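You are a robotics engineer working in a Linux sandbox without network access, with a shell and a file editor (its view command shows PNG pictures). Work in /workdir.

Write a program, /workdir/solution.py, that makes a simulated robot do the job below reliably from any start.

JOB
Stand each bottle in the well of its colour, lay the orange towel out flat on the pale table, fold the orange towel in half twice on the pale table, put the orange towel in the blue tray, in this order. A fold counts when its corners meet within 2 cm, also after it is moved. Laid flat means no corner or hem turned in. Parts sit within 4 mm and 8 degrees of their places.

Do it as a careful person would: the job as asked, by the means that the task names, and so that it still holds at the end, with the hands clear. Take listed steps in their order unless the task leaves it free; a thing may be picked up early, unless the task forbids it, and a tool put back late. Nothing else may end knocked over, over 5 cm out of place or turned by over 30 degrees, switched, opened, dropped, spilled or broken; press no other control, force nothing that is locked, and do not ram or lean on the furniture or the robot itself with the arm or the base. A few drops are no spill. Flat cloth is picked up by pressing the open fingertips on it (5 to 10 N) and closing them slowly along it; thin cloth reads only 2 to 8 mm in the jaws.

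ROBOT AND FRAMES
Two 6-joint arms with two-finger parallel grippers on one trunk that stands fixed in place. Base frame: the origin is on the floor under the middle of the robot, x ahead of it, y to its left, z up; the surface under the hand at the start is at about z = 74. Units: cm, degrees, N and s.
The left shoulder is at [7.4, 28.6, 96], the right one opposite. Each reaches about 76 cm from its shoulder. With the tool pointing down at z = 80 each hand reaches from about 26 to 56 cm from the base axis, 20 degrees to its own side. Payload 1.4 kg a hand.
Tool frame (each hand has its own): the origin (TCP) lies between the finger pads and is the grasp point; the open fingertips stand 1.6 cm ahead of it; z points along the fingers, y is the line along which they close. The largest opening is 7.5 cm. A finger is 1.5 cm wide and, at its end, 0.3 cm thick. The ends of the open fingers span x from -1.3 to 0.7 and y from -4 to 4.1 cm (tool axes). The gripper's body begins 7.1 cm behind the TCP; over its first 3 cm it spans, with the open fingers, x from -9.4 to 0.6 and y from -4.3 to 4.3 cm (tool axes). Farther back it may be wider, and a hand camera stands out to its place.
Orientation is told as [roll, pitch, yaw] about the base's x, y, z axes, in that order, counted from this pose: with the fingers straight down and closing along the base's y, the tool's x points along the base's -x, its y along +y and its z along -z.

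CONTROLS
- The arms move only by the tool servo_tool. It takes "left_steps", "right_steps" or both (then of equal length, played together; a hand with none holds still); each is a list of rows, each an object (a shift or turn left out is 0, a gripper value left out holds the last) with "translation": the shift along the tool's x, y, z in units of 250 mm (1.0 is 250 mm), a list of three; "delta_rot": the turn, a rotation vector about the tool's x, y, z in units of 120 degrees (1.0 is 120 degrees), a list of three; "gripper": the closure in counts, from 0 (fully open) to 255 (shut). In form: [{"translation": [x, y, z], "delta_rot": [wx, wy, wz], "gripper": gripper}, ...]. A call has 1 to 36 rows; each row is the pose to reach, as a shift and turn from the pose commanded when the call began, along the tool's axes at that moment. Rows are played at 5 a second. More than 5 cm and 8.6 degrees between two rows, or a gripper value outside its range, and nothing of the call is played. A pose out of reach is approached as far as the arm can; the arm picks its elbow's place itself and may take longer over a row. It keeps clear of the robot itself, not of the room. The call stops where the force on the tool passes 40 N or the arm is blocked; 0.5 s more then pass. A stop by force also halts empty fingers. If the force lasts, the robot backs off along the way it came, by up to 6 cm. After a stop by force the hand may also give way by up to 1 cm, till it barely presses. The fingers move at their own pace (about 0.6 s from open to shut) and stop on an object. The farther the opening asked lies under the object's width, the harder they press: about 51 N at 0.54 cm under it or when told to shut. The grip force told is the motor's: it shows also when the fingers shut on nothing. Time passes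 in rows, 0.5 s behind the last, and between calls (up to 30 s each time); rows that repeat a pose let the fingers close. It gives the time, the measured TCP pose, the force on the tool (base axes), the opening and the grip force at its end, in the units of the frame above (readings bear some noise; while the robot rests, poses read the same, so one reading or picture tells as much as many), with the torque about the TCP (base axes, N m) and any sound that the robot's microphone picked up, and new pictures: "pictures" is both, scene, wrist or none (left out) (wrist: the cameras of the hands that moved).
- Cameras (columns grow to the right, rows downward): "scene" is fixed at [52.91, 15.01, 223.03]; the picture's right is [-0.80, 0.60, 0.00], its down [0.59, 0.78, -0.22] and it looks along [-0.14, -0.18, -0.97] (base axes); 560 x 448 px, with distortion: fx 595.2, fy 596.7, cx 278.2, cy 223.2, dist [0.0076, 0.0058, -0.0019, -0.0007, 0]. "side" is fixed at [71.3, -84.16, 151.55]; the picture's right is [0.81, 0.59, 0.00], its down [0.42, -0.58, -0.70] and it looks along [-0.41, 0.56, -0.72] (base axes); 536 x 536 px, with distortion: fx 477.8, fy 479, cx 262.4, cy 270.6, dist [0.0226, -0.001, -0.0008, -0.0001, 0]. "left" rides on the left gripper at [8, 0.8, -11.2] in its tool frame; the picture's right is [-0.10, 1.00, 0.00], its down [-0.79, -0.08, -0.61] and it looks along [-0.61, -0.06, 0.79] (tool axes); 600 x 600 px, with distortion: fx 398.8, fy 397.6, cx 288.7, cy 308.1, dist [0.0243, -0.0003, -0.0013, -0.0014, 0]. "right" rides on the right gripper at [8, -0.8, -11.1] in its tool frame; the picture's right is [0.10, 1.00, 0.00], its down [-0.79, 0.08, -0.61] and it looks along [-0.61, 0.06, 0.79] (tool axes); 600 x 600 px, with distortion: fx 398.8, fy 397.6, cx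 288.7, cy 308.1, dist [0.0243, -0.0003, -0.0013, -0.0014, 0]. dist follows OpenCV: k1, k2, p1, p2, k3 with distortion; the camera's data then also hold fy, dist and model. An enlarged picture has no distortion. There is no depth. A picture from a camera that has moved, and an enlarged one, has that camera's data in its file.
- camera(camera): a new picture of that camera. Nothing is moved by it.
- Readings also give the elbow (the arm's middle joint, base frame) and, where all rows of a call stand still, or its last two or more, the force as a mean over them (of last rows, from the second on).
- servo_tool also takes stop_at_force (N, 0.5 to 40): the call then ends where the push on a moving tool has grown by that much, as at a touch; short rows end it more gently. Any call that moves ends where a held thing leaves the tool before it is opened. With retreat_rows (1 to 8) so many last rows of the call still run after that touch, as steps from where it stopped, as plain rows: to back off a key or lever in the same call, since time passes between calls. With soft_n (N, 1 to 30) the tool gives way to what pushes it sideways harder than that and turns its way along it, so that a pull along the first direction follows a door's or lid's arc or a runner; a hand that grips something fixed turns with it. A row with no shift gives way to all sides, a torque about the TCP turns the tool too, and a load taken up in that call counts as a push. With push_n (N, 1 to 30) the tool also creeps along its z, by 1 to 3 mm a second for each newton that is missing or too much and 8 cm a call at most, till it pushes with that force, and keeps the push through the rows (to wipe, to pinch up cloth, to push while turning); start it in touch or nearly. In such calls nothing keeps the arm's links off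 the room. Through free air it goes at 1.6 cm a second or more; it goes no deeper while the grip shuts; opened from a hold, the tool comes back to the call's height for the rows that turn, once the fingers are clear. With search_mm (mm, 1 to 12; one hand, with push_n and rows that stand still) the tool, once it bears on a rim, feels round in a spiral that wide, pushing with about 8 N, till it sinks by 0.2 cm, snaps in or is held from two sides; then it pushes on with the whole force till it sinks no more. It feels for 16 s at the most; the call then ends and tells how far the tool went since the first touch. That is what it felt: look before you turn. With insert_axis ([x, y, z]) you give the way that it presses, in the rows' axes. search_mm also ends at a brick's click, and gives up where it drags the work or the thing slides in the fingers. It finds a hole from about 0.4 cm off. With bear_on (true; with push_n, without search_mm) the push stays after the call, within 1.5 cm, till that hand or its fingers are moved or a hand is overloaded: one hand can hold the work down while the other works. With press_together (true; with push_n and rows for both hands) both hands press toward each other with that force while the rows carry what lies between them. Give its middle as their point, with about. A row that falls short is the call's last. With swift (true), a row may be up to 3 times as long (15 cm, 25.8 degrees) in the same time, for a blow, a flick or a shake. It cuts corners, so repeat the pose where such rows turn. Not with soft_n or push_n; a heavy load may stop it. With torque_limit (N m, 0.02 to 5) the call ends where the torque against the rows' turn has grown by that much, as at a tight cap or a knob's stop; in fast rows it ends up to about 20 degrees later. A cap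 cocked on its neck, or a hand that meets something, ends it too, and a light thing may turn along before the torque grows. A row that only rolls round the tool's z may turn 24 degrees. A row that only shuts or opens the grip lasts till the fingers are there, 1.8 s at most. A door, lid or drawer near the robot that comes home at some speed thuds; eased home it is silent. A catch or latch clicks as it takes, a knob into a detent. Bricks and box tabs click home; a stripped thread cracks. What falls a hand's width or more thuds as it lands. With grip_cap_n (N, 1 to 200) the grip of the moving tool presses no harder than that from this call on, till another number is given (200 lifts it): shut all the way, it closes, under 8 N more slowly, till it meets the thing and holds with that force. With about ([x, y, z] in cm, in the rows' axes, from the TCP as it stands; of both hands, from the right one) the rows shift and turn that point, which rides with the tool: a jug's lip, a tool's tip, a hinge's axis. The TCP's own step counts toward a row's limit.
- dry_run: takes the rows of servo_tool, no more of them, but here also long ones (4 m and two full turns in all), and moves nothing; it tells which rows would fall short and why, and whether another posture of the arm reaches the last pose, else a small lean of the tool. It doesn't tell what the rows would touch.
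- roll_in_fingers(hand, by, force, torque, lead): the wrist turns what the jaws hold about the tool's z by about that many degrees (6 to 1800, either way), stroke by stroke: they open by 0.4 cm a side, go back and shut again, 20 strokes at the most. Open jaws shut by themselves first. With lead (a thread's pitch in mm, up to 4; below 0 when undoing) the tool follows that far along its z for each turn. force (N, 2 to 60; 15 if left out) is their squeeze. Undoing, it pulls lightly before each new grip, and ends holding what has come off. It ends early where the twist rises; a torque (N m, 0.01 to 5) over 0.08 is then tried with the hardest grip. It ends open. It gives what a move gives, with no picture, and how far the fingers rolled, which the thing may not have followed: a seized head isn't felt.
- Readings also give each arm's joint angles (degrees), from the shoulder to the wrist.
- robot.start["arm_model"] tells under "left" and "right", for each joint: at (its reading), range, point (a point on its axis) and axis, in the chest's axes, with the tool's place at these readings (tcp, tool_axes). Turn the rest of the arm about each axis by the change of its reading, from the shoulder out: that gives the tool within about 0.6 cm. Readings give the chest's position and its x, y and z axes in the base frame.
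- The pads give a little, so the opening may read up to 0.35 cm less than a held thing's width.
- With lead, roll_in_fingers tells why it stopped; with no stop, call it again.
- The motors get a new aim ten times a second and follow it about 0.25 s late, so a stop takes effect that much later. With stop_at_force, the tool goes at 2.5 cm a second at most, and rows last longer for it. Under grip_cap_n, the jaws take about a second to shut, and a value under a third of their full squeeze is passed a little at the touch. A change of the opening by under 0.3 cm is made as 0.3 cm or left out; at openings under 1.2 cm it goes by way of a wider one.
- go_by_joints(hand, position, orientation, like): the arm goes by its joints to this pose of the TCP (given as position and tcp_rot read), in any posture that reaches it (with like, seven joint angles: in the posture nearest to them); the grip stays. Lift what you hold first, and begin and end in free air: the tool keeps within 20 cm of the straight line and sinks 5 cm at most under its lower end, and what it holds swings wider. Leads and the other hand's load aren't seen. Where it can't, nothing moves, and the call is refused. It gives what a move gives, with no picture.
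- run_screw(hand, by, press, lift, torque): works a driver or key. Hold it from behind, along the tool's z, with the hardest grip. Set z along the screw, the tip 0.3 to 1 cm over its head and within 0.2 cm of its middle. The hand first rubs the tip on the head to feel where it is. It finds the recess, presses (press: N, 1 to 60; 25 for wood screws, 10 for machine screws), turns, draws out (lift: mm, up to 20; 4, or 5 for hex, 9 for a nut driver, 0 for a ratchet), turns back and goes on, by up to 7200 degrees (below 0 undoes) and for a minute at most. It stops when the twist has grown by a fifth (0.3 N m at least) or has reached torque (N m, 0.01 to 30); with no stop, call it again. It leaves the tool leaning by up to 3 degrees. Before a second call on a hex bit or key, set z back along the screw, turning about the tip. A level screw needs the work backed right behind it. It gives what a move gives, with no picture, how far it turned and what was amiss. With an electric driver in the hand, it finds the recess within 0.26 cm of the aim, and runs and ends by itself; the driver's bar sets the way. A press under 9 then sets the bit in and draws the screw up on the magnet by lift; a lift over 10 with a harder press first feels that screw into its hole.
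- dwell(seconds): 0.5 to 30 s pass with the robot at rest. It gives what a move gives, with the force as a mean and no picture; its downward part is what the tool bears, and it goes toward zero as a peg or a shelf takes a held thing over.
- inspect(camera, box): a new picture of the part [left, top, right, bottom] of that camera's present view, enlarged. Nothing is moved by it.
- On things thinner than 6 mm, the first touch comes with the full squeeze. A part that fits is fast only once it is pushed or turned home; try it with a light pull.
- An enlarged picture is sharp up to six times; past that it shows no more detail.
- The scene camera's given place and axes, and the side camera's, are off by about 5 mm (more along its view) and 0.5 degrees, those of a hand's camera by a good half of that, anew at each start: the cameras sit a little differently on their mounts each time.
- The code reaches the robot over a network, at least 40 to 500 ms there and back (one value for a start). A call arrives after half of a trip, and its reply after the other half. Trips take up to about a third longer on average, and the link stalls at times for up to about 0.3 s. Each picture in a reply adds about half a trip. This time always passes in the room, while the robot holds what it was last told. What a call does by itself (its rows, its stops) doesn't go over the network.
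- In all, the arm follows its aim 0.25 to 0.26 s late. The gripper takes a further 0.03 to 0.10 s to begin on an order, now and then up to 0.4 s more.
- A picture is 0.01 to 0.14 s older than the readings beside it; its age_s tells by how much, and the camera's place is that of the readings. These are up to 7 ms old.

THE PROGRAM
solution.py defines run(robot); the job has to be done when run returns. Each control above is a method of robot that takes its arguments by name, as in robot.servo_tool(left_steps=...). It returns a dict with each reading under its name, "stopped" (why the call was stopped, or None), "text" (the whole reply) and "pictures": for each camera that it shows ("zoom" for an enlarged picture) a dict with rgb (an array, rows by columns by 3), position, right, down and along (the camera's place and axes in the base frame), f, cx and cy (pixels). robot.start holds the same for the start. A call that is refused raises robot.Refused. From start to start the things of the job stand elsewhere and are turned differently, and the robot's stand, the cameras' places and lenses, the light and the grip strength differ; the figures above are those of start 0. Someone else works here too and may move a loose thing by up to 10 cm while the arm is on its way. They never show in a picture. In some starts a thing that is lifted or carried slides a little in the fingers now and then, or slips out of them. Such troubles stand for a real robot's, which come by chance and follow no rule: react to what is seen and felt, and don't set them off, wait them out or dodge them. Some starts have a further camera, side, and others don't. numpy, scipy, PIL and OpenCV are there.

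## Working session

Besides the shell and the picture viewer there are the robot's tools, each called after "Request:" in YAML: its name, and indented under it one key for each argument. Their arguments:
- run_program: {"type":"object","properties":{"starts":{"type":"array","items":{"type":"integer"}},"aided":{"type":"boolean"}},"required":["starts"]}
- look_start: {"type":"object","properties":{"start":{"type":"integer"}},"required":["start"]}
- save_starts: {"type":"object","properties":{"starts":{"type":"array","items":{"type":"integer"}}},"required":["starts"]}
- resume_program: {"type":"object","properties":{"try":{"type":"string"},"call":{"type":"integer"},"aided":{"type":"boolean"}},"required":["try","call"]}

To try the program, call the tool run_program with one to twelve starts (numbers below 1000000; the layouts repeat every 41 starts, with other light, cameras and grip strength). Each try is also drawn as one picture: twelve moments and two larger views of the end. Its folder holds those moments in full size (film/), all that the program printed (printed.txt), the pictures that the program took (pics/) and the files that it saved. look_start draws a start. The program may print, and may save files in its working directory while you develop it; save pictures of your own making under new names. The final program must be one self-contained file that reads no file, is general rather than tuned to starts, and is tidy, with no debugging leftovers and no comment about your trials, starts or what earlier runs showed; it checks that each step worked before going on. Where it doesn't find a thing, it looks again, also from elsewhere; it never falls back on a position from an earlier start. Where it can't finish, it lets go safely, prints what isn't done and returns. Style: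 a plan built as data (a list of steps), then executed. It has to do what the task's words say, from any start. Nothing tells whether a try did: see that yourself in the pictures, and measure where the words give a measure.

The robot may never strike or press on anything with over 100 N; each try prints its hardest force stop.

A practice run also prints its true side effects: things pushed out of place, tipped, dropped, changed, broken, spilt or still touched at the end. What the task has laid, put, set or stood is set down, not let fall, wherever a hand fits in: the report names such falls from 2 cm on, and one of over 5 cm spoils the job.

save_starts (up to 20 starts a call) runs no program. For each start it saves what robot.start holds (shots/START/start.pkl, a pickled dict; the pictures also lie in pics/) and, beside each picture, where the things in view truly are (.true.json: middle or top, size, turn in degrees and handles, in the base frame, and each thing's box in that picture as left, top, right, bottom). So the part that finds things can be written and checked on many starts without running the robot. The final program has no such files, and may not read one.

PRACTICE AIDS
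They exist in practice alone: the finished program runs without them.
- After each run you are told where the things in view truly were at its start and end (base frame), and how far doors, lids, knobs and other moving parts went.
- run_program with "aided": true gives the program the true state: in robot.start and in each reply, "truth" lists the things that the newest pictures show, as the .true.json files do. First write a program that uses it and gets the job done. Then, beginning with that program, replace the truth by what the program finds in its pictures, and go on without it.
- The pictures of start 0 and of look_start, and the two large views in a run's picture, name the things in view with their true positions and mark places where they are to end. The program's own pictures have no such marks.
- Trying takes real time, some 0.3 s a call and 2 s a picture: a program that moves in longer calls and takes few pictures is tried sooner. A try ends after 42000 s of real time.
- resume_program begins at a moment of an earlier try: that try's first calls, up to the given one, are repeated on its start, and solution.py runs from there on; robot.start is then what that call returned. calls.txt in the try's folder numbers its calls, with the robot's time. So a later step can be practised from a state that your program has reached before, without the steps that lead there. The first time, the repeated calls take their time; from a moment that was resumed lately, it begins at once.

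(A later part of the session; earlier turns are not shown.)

```bash
cd /workdir && cat src/dbg.py && cat src/pat.py && cat dev/z3.py | head -30 && sed -n 291,417p src/p8_towel.py
```

```text
# ---- development only
import pickle, traceback, sys, time
np.set_printoptions(precision=2, suppress=True, linewidth=220)
_LOG = open('log.txt', 'w', buffering=1)
_S = dict(n=0, t=0, truth={}, views=0, last=None)
def _f(x): return round(float(x), 2) if isinstance(x, (float, np.floating)) else x
def dbg(*a): print('[%d %.0fs]' % (_S['n'], _S['t']), *map(_f, a), file=_LOG)
def dbg_move(rig, hand, goal, reply, options):
    arm = rig.arms[hand]
    dbg('   mv', hand[0], 'tip', arm.tip, 'err', arm.read.p - goal.p, norm(turn_vector(goal.R.T @ arm.read.R)), 'F', arm.force, 'w', arm.opening, options or '', reply['stopped'] or '',
        [l for l in reply['text'].split('\n') if not l.startswith(('left_', 'right_', 'chest', 'time', 'left joints', 'right joints', 'stopped in'))] or '')
def dbg_view(rig, view, name):
    _S['views'] += 1
    view.id = _S['n']
    with open('views.pkl', 'ab') as f:
        pickle.dump(dict(n=_S['n'], name=name, jpg=cv2.imencode('.jpg', view.rgb, [1, 97, cv2.IMWRITE_JPEG_SAMPLING_FACTOR, cv2.IMWRITE_JPEG_SAMPLING_FACTOR_444])[1], K=view.K, pose=tuple(view.pose), balance=view.balance, truth=dict(_S['truth']),
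                         tools={h: tuple(a.pose) for h, a in rig.arms.items()}, openings={h: a.opening for h, a in rig.arms.items()}), f)
def dbg_img(name, rgb): cv2.imwrite('d%03d_%s.jpg' % (_S['n'], name), np.ascontiguousarray(rgb[..., ::-1]))
def truth(name): return _S['truth'].get(name)
def _take_truth(reply):
    for t in reply.get('truth') or []: _S['truth'][t['name']] = t
_call = Rig.call
def _logged(self, control, **k):
    _S['n'] += 1
    reply = _call(self, control, **k)
    _S['t'] = reply.get('time', _S['t']); _S['last'] = reply
    _take_truth(reply)
    return reply
Rig.call = _logged
def save_cal(rig):
    pickle.dump(dict(errors={h: a.errors for h, a in rig.arms.items()}, scene=tuple(rig.scene.pose), balance=rig.balance), open('cal.pkl', 'wb'))
def dbg_bottle(view, mask, pose, room):
    im = view.rgb.copy(); im[morph(mask, cv2.MORPH_GRADIENT, 1) & mask] = (0, 255, 255)
    cv2.polylines(im, [cv2.convexHull(np.round(view.pixel(placed(pose, BOTTLE))).astype(np.int32))], True, (255, 0, 255), 1)
    for w in WELLS: cv2.polylines(im, [np.round(np.clip(view.pixel(placed(room.holder.pose, w + circle(2.125))), -9000, 9000)).astype(np.int32)], True, (0, 0, 0), 1)
    dbg_img('b', im)

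def _true_towel():
    t = truth('orange towel')
    if not t: return ''
    c = np.array(t['own_corners'])
    return ('TRUE', c.ravel(), 'top', t['top_z'], 'open', t['lies_open'], 'gaps03,12,01,23', np.array([norm((c[a] - c[b])[:2]) for a, b in ((0, 3), (1, 2), (0, 1), (2, 3))]))
def dbg_towel(room):
    s = fit_sheet(room.towel)
    dbg('TOWEL area', area_within(room.towel.points), 'at', s.pose.p[:2], bearing(s.pose.R[:, 0]), 'sides', s.sides, 'ragged', s.ragged, 'flaws', [round(c.flaw, 1).item() for c in find_corners(room.towel)])
    dbg('     ', *_true_towel())
PICS = False
def dbg_side(rig, r=24):
    if not PICS or _S.get('side') is False: return
    try:
        if 'side' not in _S: _S['side'] = rig.call('camera', camera='side')['pictures']['side']
        p = np.mean([rig.arms[h].tip for h in holding(rig) or HANDS], axis=0); p[2] = (p[2] + 74) / 2
        v = View.of(_S['side']); px = v.pixel(p + circle(r)); c = px.mean(0); s = max(np.ptp(px, axis=0).max() / 2, 45)
        c = np.clip(c, s, np.array(v.rgb.shape[1::-1]) - s)
        dbg_img('side', rig.call('inspect', camera='side', box=[int(c[0] - s), int(c[1] - s), int(c[0] + s), int(c[1] + s)])['pictures']['zoom']['rgb'])
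        dbg('     ', *_true_towel())
    except Trouble: _S['side'] = False
def dbg_hold(rig, side=False):
    if not PICS: return
    for h in holding(rig): rig.hand_view(h)
    if side: dbg_side(rig, 18)
    else: dbg('     ', *_true_towel())
CAP = 900
class Capped(Exception): pass
def dbg_cap(more=0):
    if _S['t'] > CAP + more: raise Capped
_run, _calibrate = run, calibrate
def calibrate(rig, room): _calibrate(rig, room); save_cal(rig)
def run(robot):
    _take_truth(robot.start)
    try: _run(robot)
    except Capped: print('capped')
def dbg_lowest(view, mask, ray):
    im = view.rgb.copy(); im[morph(mask, cv2.MORPH_GRADIENT, 1) & mask] = (0, 255, 255)
    cv2.circle(im, tuple(int(v) for v in view.pixel(view.pose.p + 20 * ray)), 9, (255, 0, 255), 2)
    dbg_img('low', im[::-1, ::-1])
_put=put_in_tray
def pat(rig,room,depth=None,width=None):
    c=fit_sheet(room.towel).corners
    k=int(np.argmax([edge_between(c[k-1],c[k]).R[:,0]@heading(-90) for k in range(4)]));edge=edge_between(c[k-1],c[k])
    half=norm(c[k-1]-c[k])/2;ob=room.obstacles(but=['tray'])
    spot=placed(edge,[0,half-2,1.0])
    if width: depth=local(room.tray,spot)[1]+11.7-width
    dbg('pat',depth,width,local(room.tray,spot))
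    yaw,lean=combinations([0,180],range(-24,25,8))[...,None]
    ways=tip_pose(np.array([spot-1.8*edge.R[:,0],spot+(depth-0.35)*edge.R[:,0]]),attitude(yaw+bearing(edge.R[:,1])+np.zeros(2),lean,np.where(yaw==0,-8,8)))
    cost=(lean[:,0]/10)**2+awkwardness(rig,'right',ways,ob+[PLATE_BERTH],1).max(1)
    a,b=(chosen(ways,(cost.argmin(),k)) for k in (0,1))
    if np.isinf(cost.min()): raise Trouble('no pat')
    hover(rig,{'right':a},ob,0.0);descend(rig,'right',a,0.2)
    d=b.p-a.p;aim=rig.arms['right'].aim
    rig.move({'right':[shifted(aim,d)]},speed=3);rig.hand_view('right');dbg('pushed',local(room.tray,rig.arms['right'].tip),*_true_towel())
    rig.move({'right':[shifted(aim,d-2*unit(d)),shifted(aim,d-2*unit(d)+4*UP)]},speed=6)
    survey_towel(rig,room,4*LAYER)
def put_in_tray(rig,room):
    _put(rig,room)
    rig.look_around(room.tray.p,18)
    try: pat(rig,room,2.2);pat(rig,room,width=14.6);pat(rig,room,width=13.6)
    except Trouble as t: dbg('TROUBLE pat',t)
# section of the lifted packet in the plane 2 cm ahead of the lower fingertip
import sys,os;sys.path.insert(0,'/workdir/dev');os.chdir('/tmp')
from v import *
from sol import *
I=[];N=[]
for a in sys.argv[1:]:
    r,n=a.split('/');v=[v for v in views(r) if v.n==int(n)][0]
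    T=v.tools['right'];T=Pose(*T);low=placed(T,FINGERTIP)-3.75*to_upper_finger(T.R);f=unit(T.R[:,2]*[1,1,0]);l=np.cross(UP,f)
    y,z=np.meshgrid(np.arange(-8,10,.04),np.arange(13,-1,-.04))
    P=at_height(low+2*f,74)+y[...,None]*l+z[...,None]*UP;px=v.pixel(P.reshape(-1,3)).reshape(*y.shape,2).astype(np.float32)
    im=cv2.remap(v.rgb,px[...,0],px[...,1],1)
    for k in range(0,450,50): im[:,k]=im[:,k]//2+100
    for k in range(25,350,50): im[k]=im[k]//2+100
    im[:,200]=im[325]=(0,255,255)
    L=placed(Pose(*v.tools['left']),FINGERTIP)-at_height(low+2*f,74);print(a,'low z',low[2]-74,'lifter',L@f,L@l,L[2])
    I.append(im);N.append(a)
cv2.imwrite('/workdir/viz/a.jpg',np.hstack(I)[...,::-1])
    let_go(rig, {hands[0]: lane.R[:, 0]}, room.obstacles())
    clear_view(rig, spot + circle(12), room.obstacles(), hands)
    room.towel = find_towel(rig.look_around(spot, 26), partial(behind_arms, rig))
    dbg_side(rig)  #dbg
    tips = [tip for tip in tips_near(room.towel, spot, 2.5) if norm(tip - spot) < 15]
    return take_tip(rig, room, lane, hands, tips[:2])


def trail_corner(rig, room, lane, hand):
    """Trail a caught corner out and pinch it from the table, so that the towel hangs open from it."""
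    hang(rig, room, lane, hand, CAUGHT)
    carry(rig, [station({hand: CAUGHT}, lane, ahead, height, 12, -150, 60, lean) for ahead, height, lean
                in ((9, 42, 45), (8, 19, 40), (19, 12, 35), (30, 3, 25))], room.obstacles(), speed=17)
    spot = at_height(rig.arms[hand].tip, TABLE_Z) + 2 * lane.R[:, 0]
    return take_next_tip(rig, room, lane, [hand, opposite(hand)], spot)


def exchange_corner(rig, room, lane, yaws, hand):
    """Lay a hand's end of the diagonal away, and take the corner beside the other end; gives its yaw."""
    pair = partial(paired, hand)
    for speed, rest, places in LAYING_AWAY:
        carry(rig, [station(yaws, lane, pair(ahead, 9), pair(height + 1, 9), 24, pair(-130, -50), 60, pair(45, 0))
                    for ahead, height in places], room.obstacles(), speed=speed, rest=rest)
    return take_next_tip(rig, room, lane, [hand], placed(lane, [8, 12 * HANDS[hand], 0]))[1]


def stretch(rig, room, lane, yaws):
    """Lift the towel and draw it taut between the hands; gives the span for that."""
    over, slack = partial(station, yaws, lane, 12), max(0.85 * hand_span(rig), 17)
    carry(rig, [over(24, slack, -SPLAY, 60), over(42, slack, -10, 60)], room.obstacles())
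    carry(rig, [over(42, 52, -35, 60)], room.obstacles(), stop_at_force=7)
    dbg("span", slack, hand_span(rig) - 0.7)  #dbg
    dbg_side(rig, 32)  #dbg
    return hand_span(rig) - 0.7


def take_short_edge(rig, room, lane, unfolding):
    """Go from corner to corner of the crumpled towel, up to a short edge; gives the yaws and span.

    The hand that came second leads the next time, since its side of the towel hangs out best.
    """
    spot = placed(lane, [5, 12 * HANDS[room.lead], 0])
    tips = tips_near(room.towel, spot, 9) + list(room.towel.points[::30])
    # With both fingertips on the cloth, a pinch takes the top layer alone and so undoes folds.
    high, yaw = take_tip(rig, room, lane, [room.lead, opposite(room.lead)], tips, 7.2 if unfolding else 4.3)
    mishaps = 0
    for _ in range(7):
        low = room.lead = opposite(high)
        dbg_cap()  #dbg
        yaws = {high: yaw, low: CAUGHT}
        try:
            hang(rig, room, lane, high, yaw)
            catch_lowest(rig, room, low)
            diagonal = hand_span(rig) > 43.5
            tip_over(rig, room, lane, yaws, high)
            if not diagonal:
                high, yaw = low, CAUGHT
                high, yaw = trail_corner(rig, room, lane, low)
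                continue
            yaws[low] = exchange_corner(rig, room, lane, yaws, low)
            span = stretch(rig, room, lane, yaws)
            if 20.5 < span < 31.5:
                return yaws, span
        except Trouble:
            dbg("MISHAP", sys.exc_info()[1])  #dbg
            mishaps += 1
            if mishaps > 2 or high not in holding(rig):
                raise
    raise Trouble("no short edge of the towel came to hand")


def shake_out(rig, room, lane, yaws, span):
    """Lay the hanging towel away from the robot, so that its free end lies open."""
    for speed, rest, places in LAYING_AWAY:
        carry(rig, [station(yaws, lane, *place, span, 0, 60) for place in places], room.obstacles(),
              speed=speed, rest=rest)
    let_go(rig, dict.fromkeys(yaws, -lane.R[:, 0]), room.obstacles())


def hand_span(rig):
    return norm(rig.arms["left"].tip - rig.arms["right"].tip)


def lift_edge(rig, room, lane, corners):
    """Lift the towel by the corners of its near edge; gives the hands' yaws, and their span when taut."""
    line, pinches, then = edge_between(*corners), {}, {}
    for (hand, side), corner in zip(HANDS.items(), corners):
        anchor = corner + line.R @ [3.5, -2.7 * side, LAYER]
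        pinches[hand] = Pinch(anchor, bearing(line.R[:, 0]) - side * SPLAY, 5.8, 1.5)
        end = Pose(placed(lane, local(line, anchor) + 3 * UP), lane.R)
        then[hand] = joined(end, inverted(Pose(anchor, line.R)))
    poses, pinned = take_corners(rig, room, corners, pinches, then, 6)
    yaws = {hand: yaw_to_cloth(pinches[hand], poses[hand]) for hand in HANDS}
    span = TOWEL_WIDTH + 0.8 - (corners[0] - pinned["left"] + pinned["right"] - corners[1]) @ line.R[:, 1]
    carry(rig, [station(yaws, line, 4, 9, span, -SPLAY, 30), station(yaws, line, 8, 28, span, -SPLAY / 2, 45)],
          room.obstacles(), speed=16)
    return yaws, span


def draw_out(rig, room, lane, yaws, span):
    """Set the hanging towel's free end down far away, and draw the rest back to the robot."""
    over, obstacles = partial(station, yaws, lane), room.obstacles()
    reach = next(ahead for ahead in np.arange(52, 0, -0.5) if all(
        norm((placed(lane, [ahead, side * span / 2, 0]) - shoulder(hand))[:2]) < HIGH_REACH
        for hand, side in HANDS.items()))
    carry(rig, [over(26, 47, span, 0, 60), over(reach, 45.5, span, 0, 60)], obstacles, speed=16, rest=4)
    carry(rig, [over(reach - back, height, span, 0, 60) for back, height in ((0, 43.3), (3, 41.3), (7, 38.5))],
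          obstacles, speed=6)
    carry(rig, [over(reach - 19, 27, span, -10, 45), over(max(reach - 30, 11), 16, span, -20, 30),
                over(6.5, 7, span, -SPLAY, 20), over(0.5, 1.6, span, -SPLAY, 15)],
          obstacles + [PLATE_BERTH._replace(rounding=3.8)], speed=11)
    dbg_hold(rig)  #dbg
    let_go(rig, {hand: -lane.R @ heading(-side * SPLAY) for hand, side in HANDS.items()},
           obstacles, (0.7, 1.8))


def flatten_towel(rig, room):
    """Hanging free opens one end of the towel, so it is laid out one way and then the other."""
    lane, edge = plan_lane(room.obstacles())[1], room.laid != "folded" and open_edge(room.towel)
    room.tries["edge"] += 1
    if edge and room.tries["edge"] == 2:
        slide_towel(rig, room, edge_between(*edge), [0], [6],
                    [((5, aside), (5, -aside)) for aside in (11, 9)])
        survey_towel(rig, room)
        return
    if edge and room.tries["edge"] < 5:
        yaws, span = lift_edge(rig, room, lane, edge)
```

```bash
cd /workdir && cat src/p7_cloth.py src/p9_job.py && cat dev/f9.py && ls runs/068_start2 runs/068_start2/pics | head -30
```

```text
# ---------------------------------------------------------------- handling cloth

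EMPTY_JAWS = 0.03
SPLAY = 36.0
TILTS = combinations(*[range(-105, 106, 15)] * 3).T
TILTS = TILTS[norm(TILTS) <= 106]
PLATE_BERTH = OWN_BODY[0]._replace(rounding=1.5)

# One finger pins the cloth at the anchor. The other starts outside it, lower by the tilt, and
# sweeps along the bearing inward. Without drift, both sweep toward each other.
Pinch = namedtuple("Pinch", "anchor inward opening tilt drift", defaults=[1])


def best_pair(poses, costs):
    """The least cost for one or both hands, and the pose or row of poses that each takes for it."""
    if len(poses) == 1:
        (hand, total), = costs.items()
        return total.min(), {hand: chosen(poses[hand], total.argmin())}
    few = {hand: np.argsort(costs[hand])[:90] for hand in HANDS}
    (left, radii), (right, _) = (arm_balls(hand, chosen(poses[hand], few[hand]), HAND_ROOM)
                                 for hand in HANDS)
    gap = norm(left[:, None, ..., :7, None, :] - right[..., None, :7, :]) - radii[:7, None] - radii[:7]
    total = (costs["left"][few["left"], None] + costs["right"][few["right"]]
             + tightness(gap.reshape(*gap.shape[:2], -1).min(-1)))
    picks = np.unravel_index(total.argmin(), total.shape)
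    return total.min(), {hand: chosen(poses[hand], few[hand][k]) for hand, k in zip(HANDS, picks)}


def to_inner_finger(pinch, R):
    return R[..., 1] * np.sign(R[..., 1] @ heading(pinch.inward))[..., None]


def closed_to(pinch, pose, width):
    """The pose at which jaws that have closed to this width keep to the anchor and to the table."""
    drift = pinch.drift * (pinch.opening - width) / 2
    return shifted(pose, drift * to_inner_finger(pinch, pose.R) * [1, 1, -1])


def plan_pinches(rig, pinches, obstacles, freedom, then=None, yaws=(90, -90), leans=range(-36, 43, 6),
                 play=20):
    """The cost and the hands' poses for their pinches.

    freedom tells how far the jaws may turn. then gives each hand a motion that is to follow, and
    play how far they may turn during that.
    """
    off, flip, lean = combinations(freedom * np.arange(-2, 3) / 1.5, yaws, leans)
    poses, costs, obstacles = {}, {}, obstacles + [PLATE_BERTH]
    for hand, pinch in pinches.items():
        R = (attitude(pinch.inward + flip + off, 0, -np.sign(flip) * pinch.tilt)
             @ turn_by(np.outer(lean, [0, -1, 0])))
        tips = pinch.anchor - pinch.opening / 2 * to_inner_finger(pinch, R)
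        # A leaning finger stands on one corner of its end.
        tips += 0.5 * R[..., 0] * np.clip(3 * R[:, 2:, 0], -1, 1)
        poses[hand] = low = tip_pose(tips, R)
        other = rig.arms[opposite(hand)].aim if len(pinches) == 1 else None
        costs[hand] = (off / freedom) ** 2 + (lean / 25) ** 2 + sum(
            awkwardness(rig, hand, shifted(low, z * UP), obstacles, pinch.opening, other) / 2
            for z in (0, 7, TRAVEL_Z - pinch.anchor[2]))
        if then:
            later = awkwardness(rig, hand, joined(then[hand], low), obstacles)
            change = np.hypot(np.subtract.outer(off + flip, off + flip), np.subtract.outer(lean, lean))
            costs[hand] += np.minimum((later + (change / play) ** 2).min(1), 30)
    return best_pair(poses, costs)


def hover(rig, poses, obstacles, opening):
    """Bring open hands a little over their poses, from above."""
    approach(rig, {hand: aloft(pose) for hand, pose in poses.items()}, obstacles, opening=opening)
    rig.travel({hand: [shifted(pose, z * UP) for z in (7, 5)] for hand, pose in poses.items()})


def gather(rig, pinches, poses):
    """Press open fingertips on the cloth, and close them along it."""
    opening = pinches[next(iter(poses))].opening
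    widths = np.r_[[opening] * 4, np.arange(opening, 1.2, -0.5), 0]
    # Rows in which a hand stands still would each wait for the fingers.
    ways = {hand: [shifted(closed_to(pinches[hand], pose, width), 0.12 * (1 - k % 2) * pose.R[:, 0])
                   for k, width in enumerate(widths)] for hand, pose in poses.items()}
    down = unit(sum(-UP @ pose.R for pose in poses.values()))
    pressing = {"push_n": 6, "insert_axis": down.tolist()}
    stopped = rig.move(ways, opening=widths, **pressing)
    if stopped and all(rig.arms[hand].opening > opening - 1 for hand in poses):
        stopped = rig.move(ways, opening=widths, loaded=True)
    if stopped:
        rig.set_jaws(poses, 0.0, **pressing)


def pinch_cloth(rig, pinches, poses, together=False, lift=3.5):
    """Pinch cloth up from above; gives the point of it that each hand pinned."""
    rig.travel({hand: [shifted(pose, z * UP) for z in (2.5, 1, 0)] for hand, pose in poses.items()},
               loaded=True)
    for group in [poses] if together else [{hand: pose} for hand, pose in poses.items()]:
        gather(rig, pinches, group)
    pinned = {hand: rig.arms[hand].tip for hand in poses}
    rig.travel({hand: [Pose(rig.arms[hand].pose.p + lift * UP, pose.R)]
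                for hand, pose in poses.items()}, speed=8)
    check_hold(rig, poses)
    return pinned


def holding(rig):
    return [hand for hand, arm in rig.arms.items() if EMPTY_JAWS < arm.opening < 3]


def check_hold(rig, hands):
    for hand in hands:
        if hand not in holding(rig):
            raise Trouble(f"the {hand} hand holds no cloth")


def pursue(rig, ways, **options):
    """Lead hands through their waypoints, going on where a pose between two of them falls short."""
    hand = next(iter(ways))
    for _ in range(4):
        path = stacked([rig.arms[hand].aim] + ways[hand]).p
        stopped = rig.move(ways, **options)
        if stopped != OUT_OF_REACH:
            break
        away = norm(path - rig.arms[hand].pose.p)
        passed = np.argmin(away[:-1] + away[1:] - norm(np.diff(path, axis=0)))
        ways = {name: way[passed:] for name, way in ways.items()}
    return stopped


def carry(rig, stations, obstacles, pitching=0.5, **options):
    """Lead held cloth through stations.

    A station is ({hand: the fingertip's place with the tool's axes}, how far these may turn).
    pitching is what a turn about the line between the hands costs, as against other turns.
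    """
    poses = {hand: arm.aim for hand, arm in rig.arms.items()}
    ways, obstacles = {hand: [] for hand in stations[0][0]}, obstacles + [PLATE_BERTH]
    for tips, freedom in stations:
        between = unit(tips["left"].p - tips["right"].p) if len(tips) > 1 else np.zeros(3)
        tilts = TILTS @ turn("z", -bearing(between))
        turned = (norm(tilts) ** 2 + (pitching - 1) * (tilts @ between) ** 2) / freedom ** 2
        choices, costs = {}, {}
        for hand, tip in tips.items():
            choices[hand] = tip_pose(tip.p, turn_by(tilts) @ tip.R)
            motion = norm(inverse(hand, choices[hand]) - inverse(hand, poses[hand]))
            other = None if len(tips) > 1 else poses[opposite(hand)]
            costs[hand] = (turned + (motion / 120) ** 2
                           + awkwardness(rig, hand, choices[hand], obstacles, other=other))
        cost, best = best_pair(choices, costs)
        dbg("  carry", [(h[0], tips[h].p, turn_vector(best[h].R @ tips[h].R.T).round()) for h in tips], cost)  #dbg
        if np.isinf(cost):
            raise Trouble("the cloth cannot be carried there")
        poses.update(best)
        for hand in tips:
            ways[hand].append(best[hand])
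    stopped = pursue(rig, ways, loaded=len(ways) > 1, **options)
    if stopped and (stopped == OUT_OF_REACH or "stop_at_force" not in options):
        raise Trouble(stopped)
    check_hold(rig, ways)


def station(yaws, line, ahead, height, span, splay, freedom, lean=0.0):
    """Hands over a line on the table; splay turns their jaws toward the corners' diagonals.

    ahead, height, splay and lean are for both hands alike, or pairs for the left and the right one.
    """
    rows = np.transpose(np.broadcast_arrays(ahead, [span / 2, -span / 2], height, splay, lean))
    return {hand: Pose(placed(line, row[:3]),
                       line.R @ turn("y", -row[4]) @ attitude(yaws[hand] + HANDS[hand] * row[3]))
            for hand, row in zip(HANDS, rows) if hand in yaws}, freedom


def paired(hand, own, other):
    """A hand's own value and the other hand's, as a pair for the left and the right one."""
    return (own, other) if hand == "left" else (other, own)


def yaw_to_cloth(pinch, pose):
    return 90 * np.sign(wrapped(yaw_of(pose.R) - pinch.inward))


def let_go(rig, outward, obstacles, dabs=()):
    """Open the jaws with the inner fingers at rest, and leave each the way that its hem points.

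    On their way these fingers dab the hem down, at the given distances.
    """
    aims, widths = {hand: rig.arms[hand].aim for hand in outward}, np.arange(1.5, 5.6)

    def leg(hand, width, along, rise):
        aim = aims[hand]
        drift = aim.R[:, 1] * np.sign(aim.R[:, 1] @ outward[hand])
        pose = shifted(aim, drift * (width - 0.5) / 2 + along * outward[hand] + rise * UP)
        lowest = placed(pose, FINGERTIP)[2] - abs(drift[2]) * width / 2
        return shifted(pose, max(TABLE_Z + 0.9 - lowest, 0) * UP)

    def room_along(hand, way):
        return min(clearance(hand, stacked(way), obstacles + [PLATE_BERTH], widths[-1]).min(), 0.3)

    rig.move({hand: [leg(hand, w, 0, 0) for w in widths] for hand in aims}, opening=widths, loaded=True)
    # A hem that is to be dabbed at its very end is first left free to spring open.
    path = [(0, 2.2), (dabs[0] - 1, 1)] if dabs and dabs[0] > 1 else []
    path += [(at + 0.2 * k, rise) for at in dabs for k, rise in enumerate((0.2, -1.1, -1.1, 0.3))]
    path += [(dabs[-1] + 1, 2), (dabs[-1] + 1.2, 4)] if dabs else [(0.6, 0.3), (1, 2), (1.5, 4)]
    rig.move({hand: max(([leg(hand, widths[-1], share * along, rise) for along, rise in path]
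                         for share in (1, 0.5, 0)), key=partial(room_along, hand)) for hand in aims},
             speed=8, loaded=True)
    raise_hands(rig, obstacles, outward)


# ---------------------------------------------------------------- the job

# act makes one attempt and looks at its outcome, done judges that outcome, recover makes ready for
# another attempt after a mishap, and needs is the step whose outcome this one builds on.
Step = namedtuple("Step", "name act done recover attempts needs")


def recover_bottles(rig, room):
    if not holds_bottle(rig, room):
        room.held = None
        rig.set_jaws(HANDS, 3.9, grip_cap_n=200)
    survey_bench(rig, room)
    if room.held:
        park_bottle(rig, room)


def recover_towel(rig, room):
    """Lay down whatever cloth the hands still hold, and look at it afresh."""
    hands = holding(rig)
    if hands:
        lane, arms = plan_lane(room.obstacles())[1], rig.arms
        tips = np.array([arms[hand].tip for hand in hands])
        for hand in set(HANDS) - set(hands):
            rig.set_jaws([hand], 5.0)
            raise_hands(rig, room.obstacles(), [hand])
        drop = tips[:, 2].max() - TABLE_Z - 3.5
        with contextlib.suppress(Trouble):
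            if drop > 20 and len(hands) == 1:
                make_way(rig, opposite(hands[0]), room.obstacles())
            way = placed(lane, [30, 0, 0]) - tips.mean(0) if drop > 20 else 0
            carry(rig, [({hand: Pose(at_height(tip + way * along, tip[2] - drop * down), arms[hand].aim.R)
                          for hand, tip in zip(hands, tips)}, 40) for along, down in ((0.7, 0.3), (1, 1))],
                  room.obstacles(but=["tray"]), speed=12)
    rig.set_jaws(HANDS, 5.0)
    survey_towel(rig, room)


def build_plan():
    """The steps of the job, in their order."""
    ready = Step("calibrate the arms and the cameras", calibrate, lambda room: room.calibrated,
                 lambda rig, room: raise_hands(rig, []), 3, None)
    bench = Step("find the bottles' holder", survey_bench, lambda room: room.holder,
                 recover_bottles, 3, ready)
    bottles = Step("stand each bottle in its well", seat_next_bottle, all_seated,
                   recover_bottles, 30, bench)
    found = Step("find the towel and the tray", survey_towel, lambda room: room.towel and room.tray,
                 recover_towel, 3, bottles)
    roomy = Step("make room for the towel", make_room, lambda room: room.tray and spare_room(room) > 3.6,
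                 recover_towel, 2, found)
    flat = Step("lay the towel out flat", flatten_towel, lies_flat, recover_towel, 30, found)
    halved = Step("fold the towel in half", halve_towel, is_halved, recover_towel, 8, flat)
    turned = Step("turn the halved towel", turn_towel, is_turned, recover_towel, 10, halved)
    quartered = Step("fold the towel in half again", quarter_towel, is_quartered, recover_towel, 8, turned)
    stowed = Step("put the towel in the tray", put_in_tray, is_stowed, recover_towel, 8, quartered)
    tidy = Step("put the tray back", lambda rig, room: push_tray(rig, room, -room.tray_shift),
                lambda room: abs(room.tray_shift) < 2, recover_towel, 3, None)
    return [ready, bench, bottles, found, roomy, flat, halved, turned, quartered, stowed, tidy]


def carry_out(rig, room, step):
    """Attempt a step until it is done, making good the steps that it builds on if need be."""
    while not step.done(room):
        if room.tries[step.name] >= step.attempts or step.needs and not carry_out(rig, room, step.needs):
            return False
        room.tries[step.name] += 1
        dbg("STEP", step.name, room.tries[step.name]); dbg_cap(60 if "flat" in step.name else 200)  #dbg
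        for action in (step.act, step.recover, step.recover, step.recover):
            try:
                action(rig, room)
                break
            except Trouble as trouble:
                print(f"{step.name}: {trouble}")
                dbg("TROUBLE", trouble)  #dbg
    return True


def run(robot):
    rig, room, undone = Rig(robot), Room(), []
    for step in build_plan():
        if step.needs in undone or not carry_out(rig, room, step):
            undone.append(step)
    print("Not done: " + "; ".join(step.name for step in undone) if undone else "The job is done.")

#!/usr/bin/env python3
# f9.py RUNNO [v]: layers 2,3,4 relative to 1 (a = out over hems, b = out over open side), from fold 2 on; frame from the next TOWEL line / given facing
import sys,re,os,glob,numpy as np
np.set_printoptions(precision=1,suppress=True,linewidth=220,floatmode='fixed',sign=' ')
V=len(sys.argv)>2
for d in sorted(glob.glob(f'/workdir/runs/{sys.argv[1]}*')):
    L=open(d+'/log.txt').read().split('\n');on=False;order=None;print(os.path.basename(d),*[l.split('VARIANT')[1] for l in L if 'VARIANT' in l]);tag=''
    for i,l in enumerate(L):
        if 'STEP fold the towel in half again' in l:
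            on=True
            p=[k for k in L[:i] if 'TRUE' in k][-1]
            c=np.array(re.search(r'TRUE \[(.*?)\]',p)[1].split(),float).reshape(4,3)
            near=np.argsort(c[:,0])[:2];far=np.argsort(c[:,0])[2:]
            near=near[np.argsort(-c[near,2])];far=far[np.argsort(c[far,2])]
            order=list(far)+list(near);c=c0=c[order]
            print('    half  a12 %.1f b12 %.1f | a34 %.1f b34(unfolded) %.1f'%(c[0,1]-c[1,1],c[1,0]-c[0,0],c[3,1]-c[2,1],c[3,0]-c[2,0]))
        if 'STEP lay' in l: on=False
        if on and re.search('STEP|TROUBLE|pat ',l): tag+=' '+re.sub(r'^\[.*?\] ','',l)[:22]
        if on and 'TRUE' in l:
            c=np.array(re.search(r'TRUE \[(.*?)\]',l)[1].split(),float).reshape(4,3)[order]
            m=re.search(r'TOWEL area \S+ at \[(.*?)\] (\S+) sides \[(.*?)\] ragged (\S+)',L[i-1])
            if m and float(m[3].split()[1])>20 and float(m[3].split()[0])>20: print('    eased a12 %.1f b12 %.1f | a34 %.1f b34(unfolded) %.1f   moved'%(c[0,1]-c[1,1],c[1,0]-c[0,0],c[3,1]-c[2,1],c[3,0]-c[2,0]),*(c-c0));tag=''
            elif m:
                mid=c.mean(0)[:2]-np.array(m[1].split(),float);ang=np.radians(float(m[2])+90*np.arange(4));D=np.c_[np.cos(ang),np.sin(ang)]
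                a=D[(D@mid).argmax()];b=np.array([-a[1],a[0]]);r=c-c[0];q=np.c_[r[:,:2]@a,r[:,:2]@b,r[:,2]];dd=lambda i,j:np.hypot(*(q[i]-q[j])[:2])
                print('   ',l[:10],*q[1:],' 12 %.1f 34 %.1f 23 %.1f 14 %.1f |%.1f %.1f'%(dd(0,1),dd(2,3),dd(1,2),dd(0,3),dd(0,2),dd(1,3)),'sides',np.array(m[3].split(),float),tag);tag=''
            elif V: print('         ',l[:10],c[0]-[0,0,74],'raw',*(c[1:]-c[0]),tag);tag=''
runs/068_start2:
cal.pkl
calls.txt
d037_low.jpg
d039_low.jpg
d048_side.jpg
d058_side.jpg
d066_side.jpg
d123_side.jpg
d125_side.jpg
d127_side.jpg
d129_side.jpg
d166_side.jpg
d187_side.jpg
d192_side.jpg
d209_side.jpg
d211_side.jpg
d213_side.jpg
d215_side.jpg
film
film.png
log.txt
pics
printed.txt
solution.py
views.pkl

runs/068_start2/pics:
000_left.json
000_left.png
```

```bash
cd /workdir && cat dev/s2.py; cat dev/v.py | head -40; grep -n "TOWEL\|STEP" runs/068_start2/log.txt | cut -c1-170
```

```text
#!/usr/bin/env python3
# s2.py cols size run:first:last ... [-- names]
import sys;sys.path.insert(0,'/workdir/dev')
from s import *
a=sys.argv[3:];names=a[a.index('--')+1:] if '--' in a else [];a=a[:a.index('--')] if '--' in a else a
I=[(r.split('start')[1]+':%d%s'%(n,k[0]),im) for r,f,l in (x.split(':') for x in a) for n,im,k in items(r,int(f),int(l),names)]
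montage([i[1] for i in I],int(sys.argv[1]),'/workdir/viz/a.jpg',[i[0] for i in I],int(sys.argv[2]));print(len(I))
#!/usr/bin/env python3
# v.py run cols size first last [name]: views from views.pkl
import sys,glob,cv2
sys.path.insert(0,'/workdir/dev')
from common import *
def views(run):
    import sol
    out=[]
    with open(f'/workdir/runs/{run}/views.pkl','rb') as f:
        while True:
            try: d=pickle.load(f)
            except EOFError: break
            v=sol.View(cv2.imdecode(d['jpg'],1),d['K'],sol.Pose(*d['pose']));v.balance=d['balance'];v.n=d['n'];v.name=d['name'];v.truth=d['truth'];v.tools={h:sol.Pose(*p) for h,p in d['tools'].items()};v.openings=d['openings'];out.append(v)
    return out
if __name__=='__main__':
    a=sys.argv;V=[v for v in views(a[1]) if int(a[4])<=v.n<=int(a[5]) and (len(a)<7 or v.name in a[6:])]
    montage([v.rgb for v in V],int(a[2]),'/workdir/viz/a.jpg',[v.n for v in V],int(a[3]));print(len(V))
2:[0 0s] STEP calibrate the arms and the cameras 1
22:[21 22s] STEP find the bottles' holder 1
30:[24 24s] STEP find the towel and the tray 1
33:[27 31s] TOWEL area 387.42 at [ 37.6  -19.92] -17.12 sides [21.63 17.02 20.57 12.33] ragged 5.13 flaws [0.9, 11.1, 2.7, 45.4, 4.9, 101.6, 28.9, 1.2, 38.6, 6.3, 22.1]
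35:[27 31s] STEP lay the towel out flat 1
122:[76 131s] TOWEL area 1081.58 at [ 47.68 -19.23] -2.87 sides [29.53 33.24 30.21 37.21] ragged 2.32 flaws [0.3, 0.9, 16.4, 0.4, 0.2]
124:[76 131s] STEP lay the towel out flat 2
130:[79 132s] TOWEL area 1082.56 at [ 47.66 -19.28] -2.99 sides [29.53 33.04 30.42 37.2 ] ragged 2.35 flaws [0.1, 0.8, 16.6, 0.5, 0.2]
132:[79 132s] STEP lay the towel out flat 3
149:[88 147s] TOWEL area 1059.41 at [ 47.5  -17.16] -8.65 sides [29.34 33.23 30.39 35.81] ragged 2.83 flaws [0.2, 1.2, 15.5, 0.3, 0.5]
151:[88 147s] STEP lay the towel out flat 4
198:[110 189s] TOWEL area 1334.66 at [ 44.29 -16.8 ] -9.51 sides [29.02 43.65 29.37 45.27] ragged 0.77 flaws [1.7, 0.8, 0.3, 0.7]
200:[110 189s] STEP fold the towel in half 1
247:[135 224s] TOWEL area 672.64 at [ 43.71 -15.7 ] -9.76 sides [29.26 22.29 29.3  22.56] ragged 0.71 flaws [0.2, 0.5, 0.3, 0.3]
249:[135 224s] STEP turn the halved towel 1
267:[144 243s] TOWEL area 660.23 at [ 42.45 -16.02] -4.35 sides [22.15 29.23 22.82 28.84] ragged 0.74 flaws [0.3, 0.3, 0.2, 0.4]
269:[144 243s] STEP fold the towel in half again 1
285:[156 259s] TOWEL area 659.14 at [ 43.07 -16.97] -4.1 sides [22.56 28.32 22.76 28.8 ] ragged 0.72 flaws [0.7, 1.8, 0.3, 0.6]
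287:[156 259s] STEP fold the towel in half again 2
308:[174 280s] TOWEL area 648.73 at [ 43.65 -17.2 ] -4.87 sides [22.51 28.27 21.78 28.84] ragged 0.71 flaws [0.2, 2.0, 0.2, 0.6]
351:[198 312s] TOWEL area 353.25 at [ 52.04 -18.26] -2.57 sides [22.97 15.17 22.42 14.33] ragged 0.81 flaws [1.0, 0.6, 0.1, 0.7]
353:[198 312s] STEP put the towel in the tray 1
386:[219 340s] TOWEL area 254.83 at [ 37.63 -50.19] -1.94 sides [13.16 14.69 13.25 15.17] ragged 4.38 flaws [10.0, 71.7, 10.1, 45.1, 0.4, 11.8, 4.3]
388:[219 340s] STEP lay the towel out flat 5
553:[222 343s] TOWEL area 260.54 at [ 37.47 -50.91] -1.11 sides [13.48 14.85 13.27 15.31] ragged 4.37 flaws [9.0, 77.8, 12.7, 23.2, 0.6, 11.8, 3.4]
555:[222 343s] STEP lay the towel out flat 6
720:[225 346s] TOWEL area 260.55 at [ 37.5  -50.91] -1.27 sides [13.52 14.89 13.21 15.28] ragged 4.34 flaws [10.0, 68.3, 12.0, 36.8, 0.5, 11.7, 1.5]
722:[225 346s] STEP lay the towel out flat 7
887:[228 349s] TOWEL area 258.19 at [ 37.46 -50.95] -1.49 sides [13.37 14.86 13.18 15.47] ragged 4.3 flaws [12.6, 75.8, 9.0, 4.5, 10.4, 0.6, 11.9, 3.7]
889:[228 349s] STEP lay the towel out flat 8
1084:[231 352s] TOWEL area 260.57 at [ 37.42 -50.91] -1.38 sides [13.44 14.87 13.34 15.3 ] ragged 4.4 flaws [12.3, 75.5, 9.6, 48.7, 0.6, 11.9, 3.5]
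1086:[231 352s] STEP lay the towel out flat 9
1251:[234 355s] TOWEL area 260.54 at [ 37.45 -50.95] -1.35 sides [13.34 14.89 13.19 15.47] ragged 4.31 flaws [12.9, 75.5, 8.6, 49.5, 0.6, 11.9, 3.8]
1253:[234 355s] STEP lay the towel out flat 10
1418:[237 357s] TOWEL area 259.99 at [ 37.49 -50.9 ] -1.14 sides [13.52 14.88 13.21 15.3 ] ragged 4.35 flaws [9.6, 70.0, 11.3, 4.3, 82.8, 0.6, 11.9, 3.1]
1420:[237 357s] STEP lay the towel out flat 11
1605:[240 360s] TOWEL area 260.67 at [ 37.5  -50.95] -1.94 sides [13.49 14.87 13.1  15.43] ragged 4.27 flaws [12.1, 75.3, 9.3, 48.9, 0.5, 11.9, 1.5]
1607:[240 360s] STEP lay the towel out flat 12
```

```bash
cd /workdir && python3 dev/s2.py 4 480 068_start2:135:135 068_start2:198:198 068_start2:219:219 068_start4:219:219 068_start4:241:241 068_start7:172:172 068_start7:193:193 068_start1:208:208 -- scene
```

```text
8
```

View /workdir/viz/a.jpg

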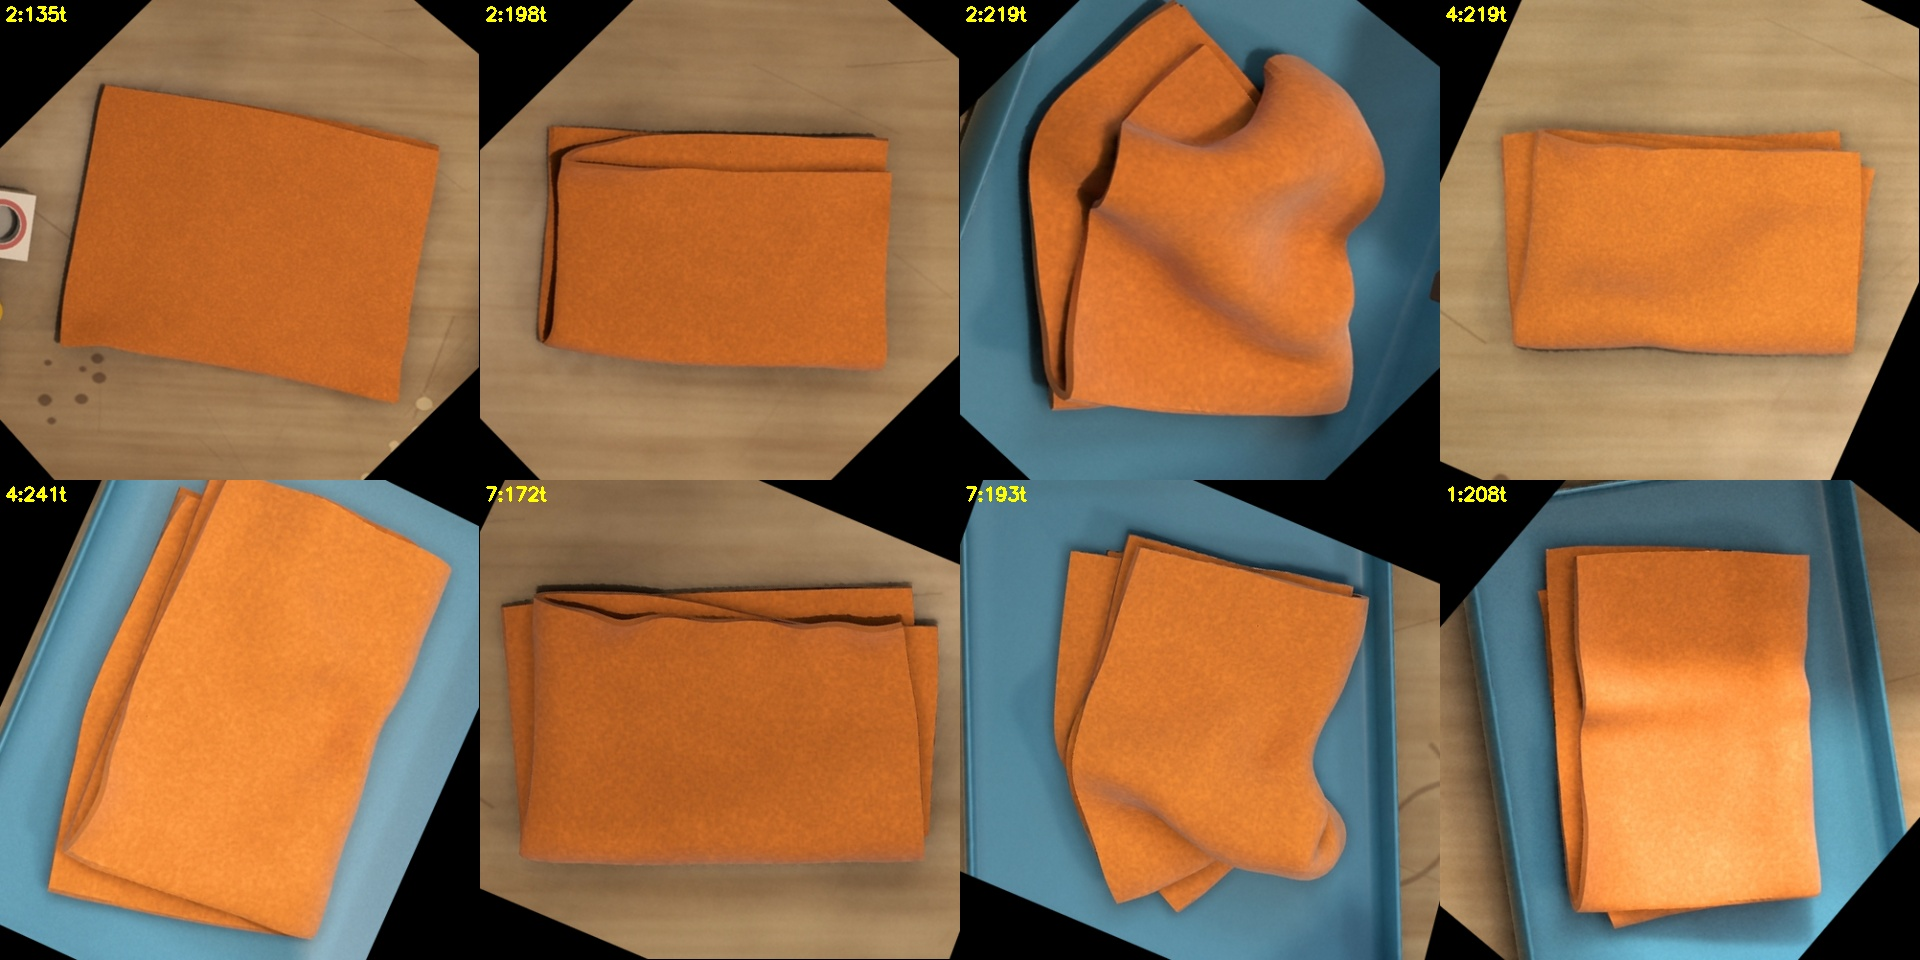

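```bash
cd /workdir
cp -r src src_bak068; cat src/p6_towel_see.py; cat dev/w.sh; cat dev/w.py 2>/dev/null | head -120; cat src/var.py src/tv.py dev/mkvar.py
```

```text
# ---------------------------------------------------------------- seeing the towel

TOWEL_LENGTH, TOWEL_WIDTH, LAYER = 44.8, 29.8, 0.6
# Points of the outline, anticlockwise and a quarter of a cm apart, and which of them are truly
# the towel's edge rather than that of the picture or of an arm.
Outline = namedtuple("Outline", "points sure")
# inward halves the corner; flaw is near 0 where it is square and sharp, with straight sides.
Corner = namedtuple("Corner", "point inward angle flaw")
# Corners and sides run anticlockwise from the near left; ragged is the outline's distance from them.
Sheet = namedtuple("Sheet", "pose corners sides ragged")


def find_towel(view, hidden, height=LAYER):
    """The towel's outline in a view; hidden tells which points of the table cannot be seen."""
    orange = coloured(view, "orange")
    parts = patches(morph(mask_from_above(view, orange, TABLE), cv2.MORPH_OPEN, 3), 900)
    if not parts:
        raise Trouble("the orange towel is not in sight")
    extent = TABLE.point(np.argwhere(parts[0]))
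    grid = Grid(extent.min(0) - 5, extent.max(0) + 5, 0.08)
    mask = morph(mask_from_above(view, orange, grid, TABLE_Z + 0.7 * height), cv2.MORPH_OPEN, 2)
    contours = cv2.findContours(mask.astype(np.uint8), cv2.RETR_EXTERNAL, cv2.CHAIN_APPROX_NONE)[0]
    points = smoothed(grid.point(max(contours, key=cv2.contourArea)[:, 0, ::-1]), 2)
    along = np.r_[0, np.cumsum(norm(np.diff(points, axis=0)))]
    points = np.stack([np.interp(np.arange(0, along[-1], 0.25), along, v) for v in points.T], -1)
    beside = points + 0.7 * unit(np.cross(np.roll(points, -2, 0) - np.roll(points, 2, 0), UP))
    on_wood = minimum_filter1d(sample(wooden(view), view.pixel(beside)), 7, mode="wrap") > 0.9
    return Outline(points, view.shows(points, 4) & (on_wood | ~hidden(points)))


def smoothed(loop, sigma):
    return gaussian_filter1d(loop, sigma, axis=0, mode="wrap")


def area_within(points):
    return np.cross(points, np.roll(points, -1, 0))[:, 2].sum() / 2


def find_corners(outline):
    """All places where the outline juts out."""
    loop = smoothed(outline.points, 1.2)
    near, middle, far = (np.array([np.roll(loop, -k, 0), np.roll(loop, k, 0)]) for k in (4, 10, 16))
    sides = unit(far - near)
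    angle = (bearing(sides[1]) - bearing(sides[0])) % 360
    bent = norm(np.cross(middle - near, sides)).sum(0)
    blunt = norm(np.cross(outline.points - near, sides)).sum(0)
    flaw = ((angle - 88) / 15) ** 2 + (bent / 0.2) ** 2 + (np.maximum(blunt - 0.25, 0) / 0.3) ** 2
    jut = (bearing(middle[1] - loop) - bearing(middle[0] - loop)) % 360
    peaks = ((jut == minimum_filter1d(jut, 21, mode="wrap")) & (jut < 155)
             & minimum_filter1d(outline.sure, 17, mode="wrap"))
    inward = unit(np.cross(UP, middle[0] - middle[1]))
    return [Corner(outline.points[k], inward[k], angle[k], flaw[k]) for k in np.flatnonzero(peaks)]


def sight_lowest(view):
    """The line of sight to the lowest point of the hanging towel, if that is in view."""
    mask = morph(coloured(view, "orange"), cv2.MORPH_OPEN, 3)
    for part in patches(mask, 1500):
        rays = unit(view.ray(np.argwhere(part)[:, ::-1]))
        if rays[:, 2].max() > 0.4:
            dbg_lowest(view, mask, unit(rays[rays[:, 2] < rays[:, 2].min() + 0.015].mean(0)))  #dbg
            return view.pose.p, unit(rays[rays[:, 2] < rays[:, 2].min() + 0.015].mean(0))
    return None


def crossing(sights, guess):
    """The point nearest to lines of sight, and by how much they miss it; guess settles what they leave open."""
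    def misses(point):
        return np.array([np.cross(point - eye, ray) for eye, ray in sights])

    point = least_squares(lambda point: np.append(misses(point), 0.06 * (point - guess)[:2]), guess).x
    return point, norm(misses(point)).max()


def edge_between(left, right):
    """A frame in the middle of an edge, with its y toward the left end."""
    return frame(at_height((left + right) / 2, TABLE_Z), bearing(left - right) - 90)


def fit_sheet(outline):
    """The four-sided figure that is nearest to an outline."""
    facing = (cv2.minAreaRect(outline.points[:, :2].astype(np.float32))[2] + 45) % 90 - 45
    corners = outline.points[(outline.points @ heading(facing + 135 + 90 * np.arange(4)).T).argmax(0)]
    sides = np.roll(corners, -1, 0) - corners
    inside = np.cross(unit(sides), outline.points[:, None] - corners)[..., 2].min(1)
    facing = bearing(sides[1] - sides[3] + np.cross(UP, sides[0] - sides[2]))
    return Sheet(frame(corners.mean(0), facing), corners, norm(sides), abs(inside).max())


def find_far_edge(outline, near, width):
    """The frame of the edge that stays on the table while the one at near is lifted."""
    points = outline.points[outline.sure]
    points = points[local(near, points)[:, 0] > 12]
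    if len(points) < 40:
        raise Trouble("the towel's far edge is not in sight")
    guess = Pose(placed(near, [np.percentile(local(near, points)[:, 0], 85), 0, 0]), near.R)
    points = points[local(guess, points)[:, 0] > -9]
    spread = np.array([5, 2, 0, 0, 0, 8])

    def misses(values):
        seen = local(moved(guess, values * spread), points)
        return np.r_[np.maximum(seen[:, 0], abs(seen[:, 1]) - width / 2) / 0.3, values]

    return moved(guess, spread * least_squares(misses, np.zeros(6), loss="soft_l1").x)


#!/bin/bash
export OMP_NUM_THREADS=1 OPENBLAS_NUM_THREADS=1; cd /workdir
(python3 dev/w1.py $(seq 0 14) > /tmp/a.txt 2>&1 & python3 dev/w1.py $(seq 15 29) > /tmp/b.txt 2>&1; wait); cat /tmp/a.txt /tmp/b.txt | awk '/!!/{n++; if(n<=2)print; next}{if(n||$0!~/\[\]/)print;n=0}' | cut -c1-200

VAR={(26.2, 7.4, 99.5): {'ease': 1, 'high': 12, 'stretch': 0.3}, (26.9, 4.8, 100.1): {'ease': 1, 'high': 12, 'aside': -3.5, 'stretch': 0.9}, (29.1, 41.7, 97.2): {'ease': 1, 'high': 15, 'stretch': 1.4}, (28.4, 42.8, 101.0): {'ease': 1, 'high': 12, 'stretch': 0.9}, (27.2, 3.2, 97.4): {'ease': 2, 'high': 12, 'stretch': 1.4}, (27.4, 0.1, 97.3): {'ease': 2, 'high': 12, 'aside': -3.5, 'stretch': 0.3}, (28.9, 42.1, 97.3): {'ease': 2, 'high': 15, 'stretch': 0.9}, (25.4, 47.2, 97.5): {'ease': 2, 'high': 12, 'aside': -3.5, 'stretch': 0.3}, (28.7, 42.7, 97.2): {'ease': 3, 'high': 12, 'stretch': 0.9}, (28.6, 42.4, 97.2): {'ease': 3, 'high': 15, 'stretch': 1.4}, (28.4, 42.7, 97.2): {'ease': 3, 'high': 12, 'aside': -3.5, 'stretch': 1.4}, (31.1, 12.1, 97.4): {'ease': 3, 'high': 15, 'stretch': 0.3}}
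_run3=run
def run(robot):
    TUNE.update(min(VAR.items(),key=lambda kv:norm(np.array(kv[0])-robot.start['left_position']))[1]);dbg('VARIANT',TUNE)
    _run3(robot)
PICS=True;CAP=300
def all_seated(room): return True
#!/usr/bin/env python3
# mkvar.py 'python list of (starts, dict)' -> src/var.py
import sys,pickle
V={}
for starts,d in eval(sys.argv[1]):
    for s in starts:
        st=pickle.load(open(f'/workdir/shots/{s}/start.pkl','rb'))
        V.setdefault(tuple(round(float(v),1) for v in st['left_position']),{}).update(d)
open('/workdir/src/var.py','w').write('''
VAR=%r
_run3=run
def run(robot):
    TUNE.update(min(VAR.items(),key=lambda kv:norm(np.array(kv[0])-robot.start['left_position']))[1]);dbg('VARIANT',TUNE)
    _run3(robot)
'''%V);print(len(V))
```

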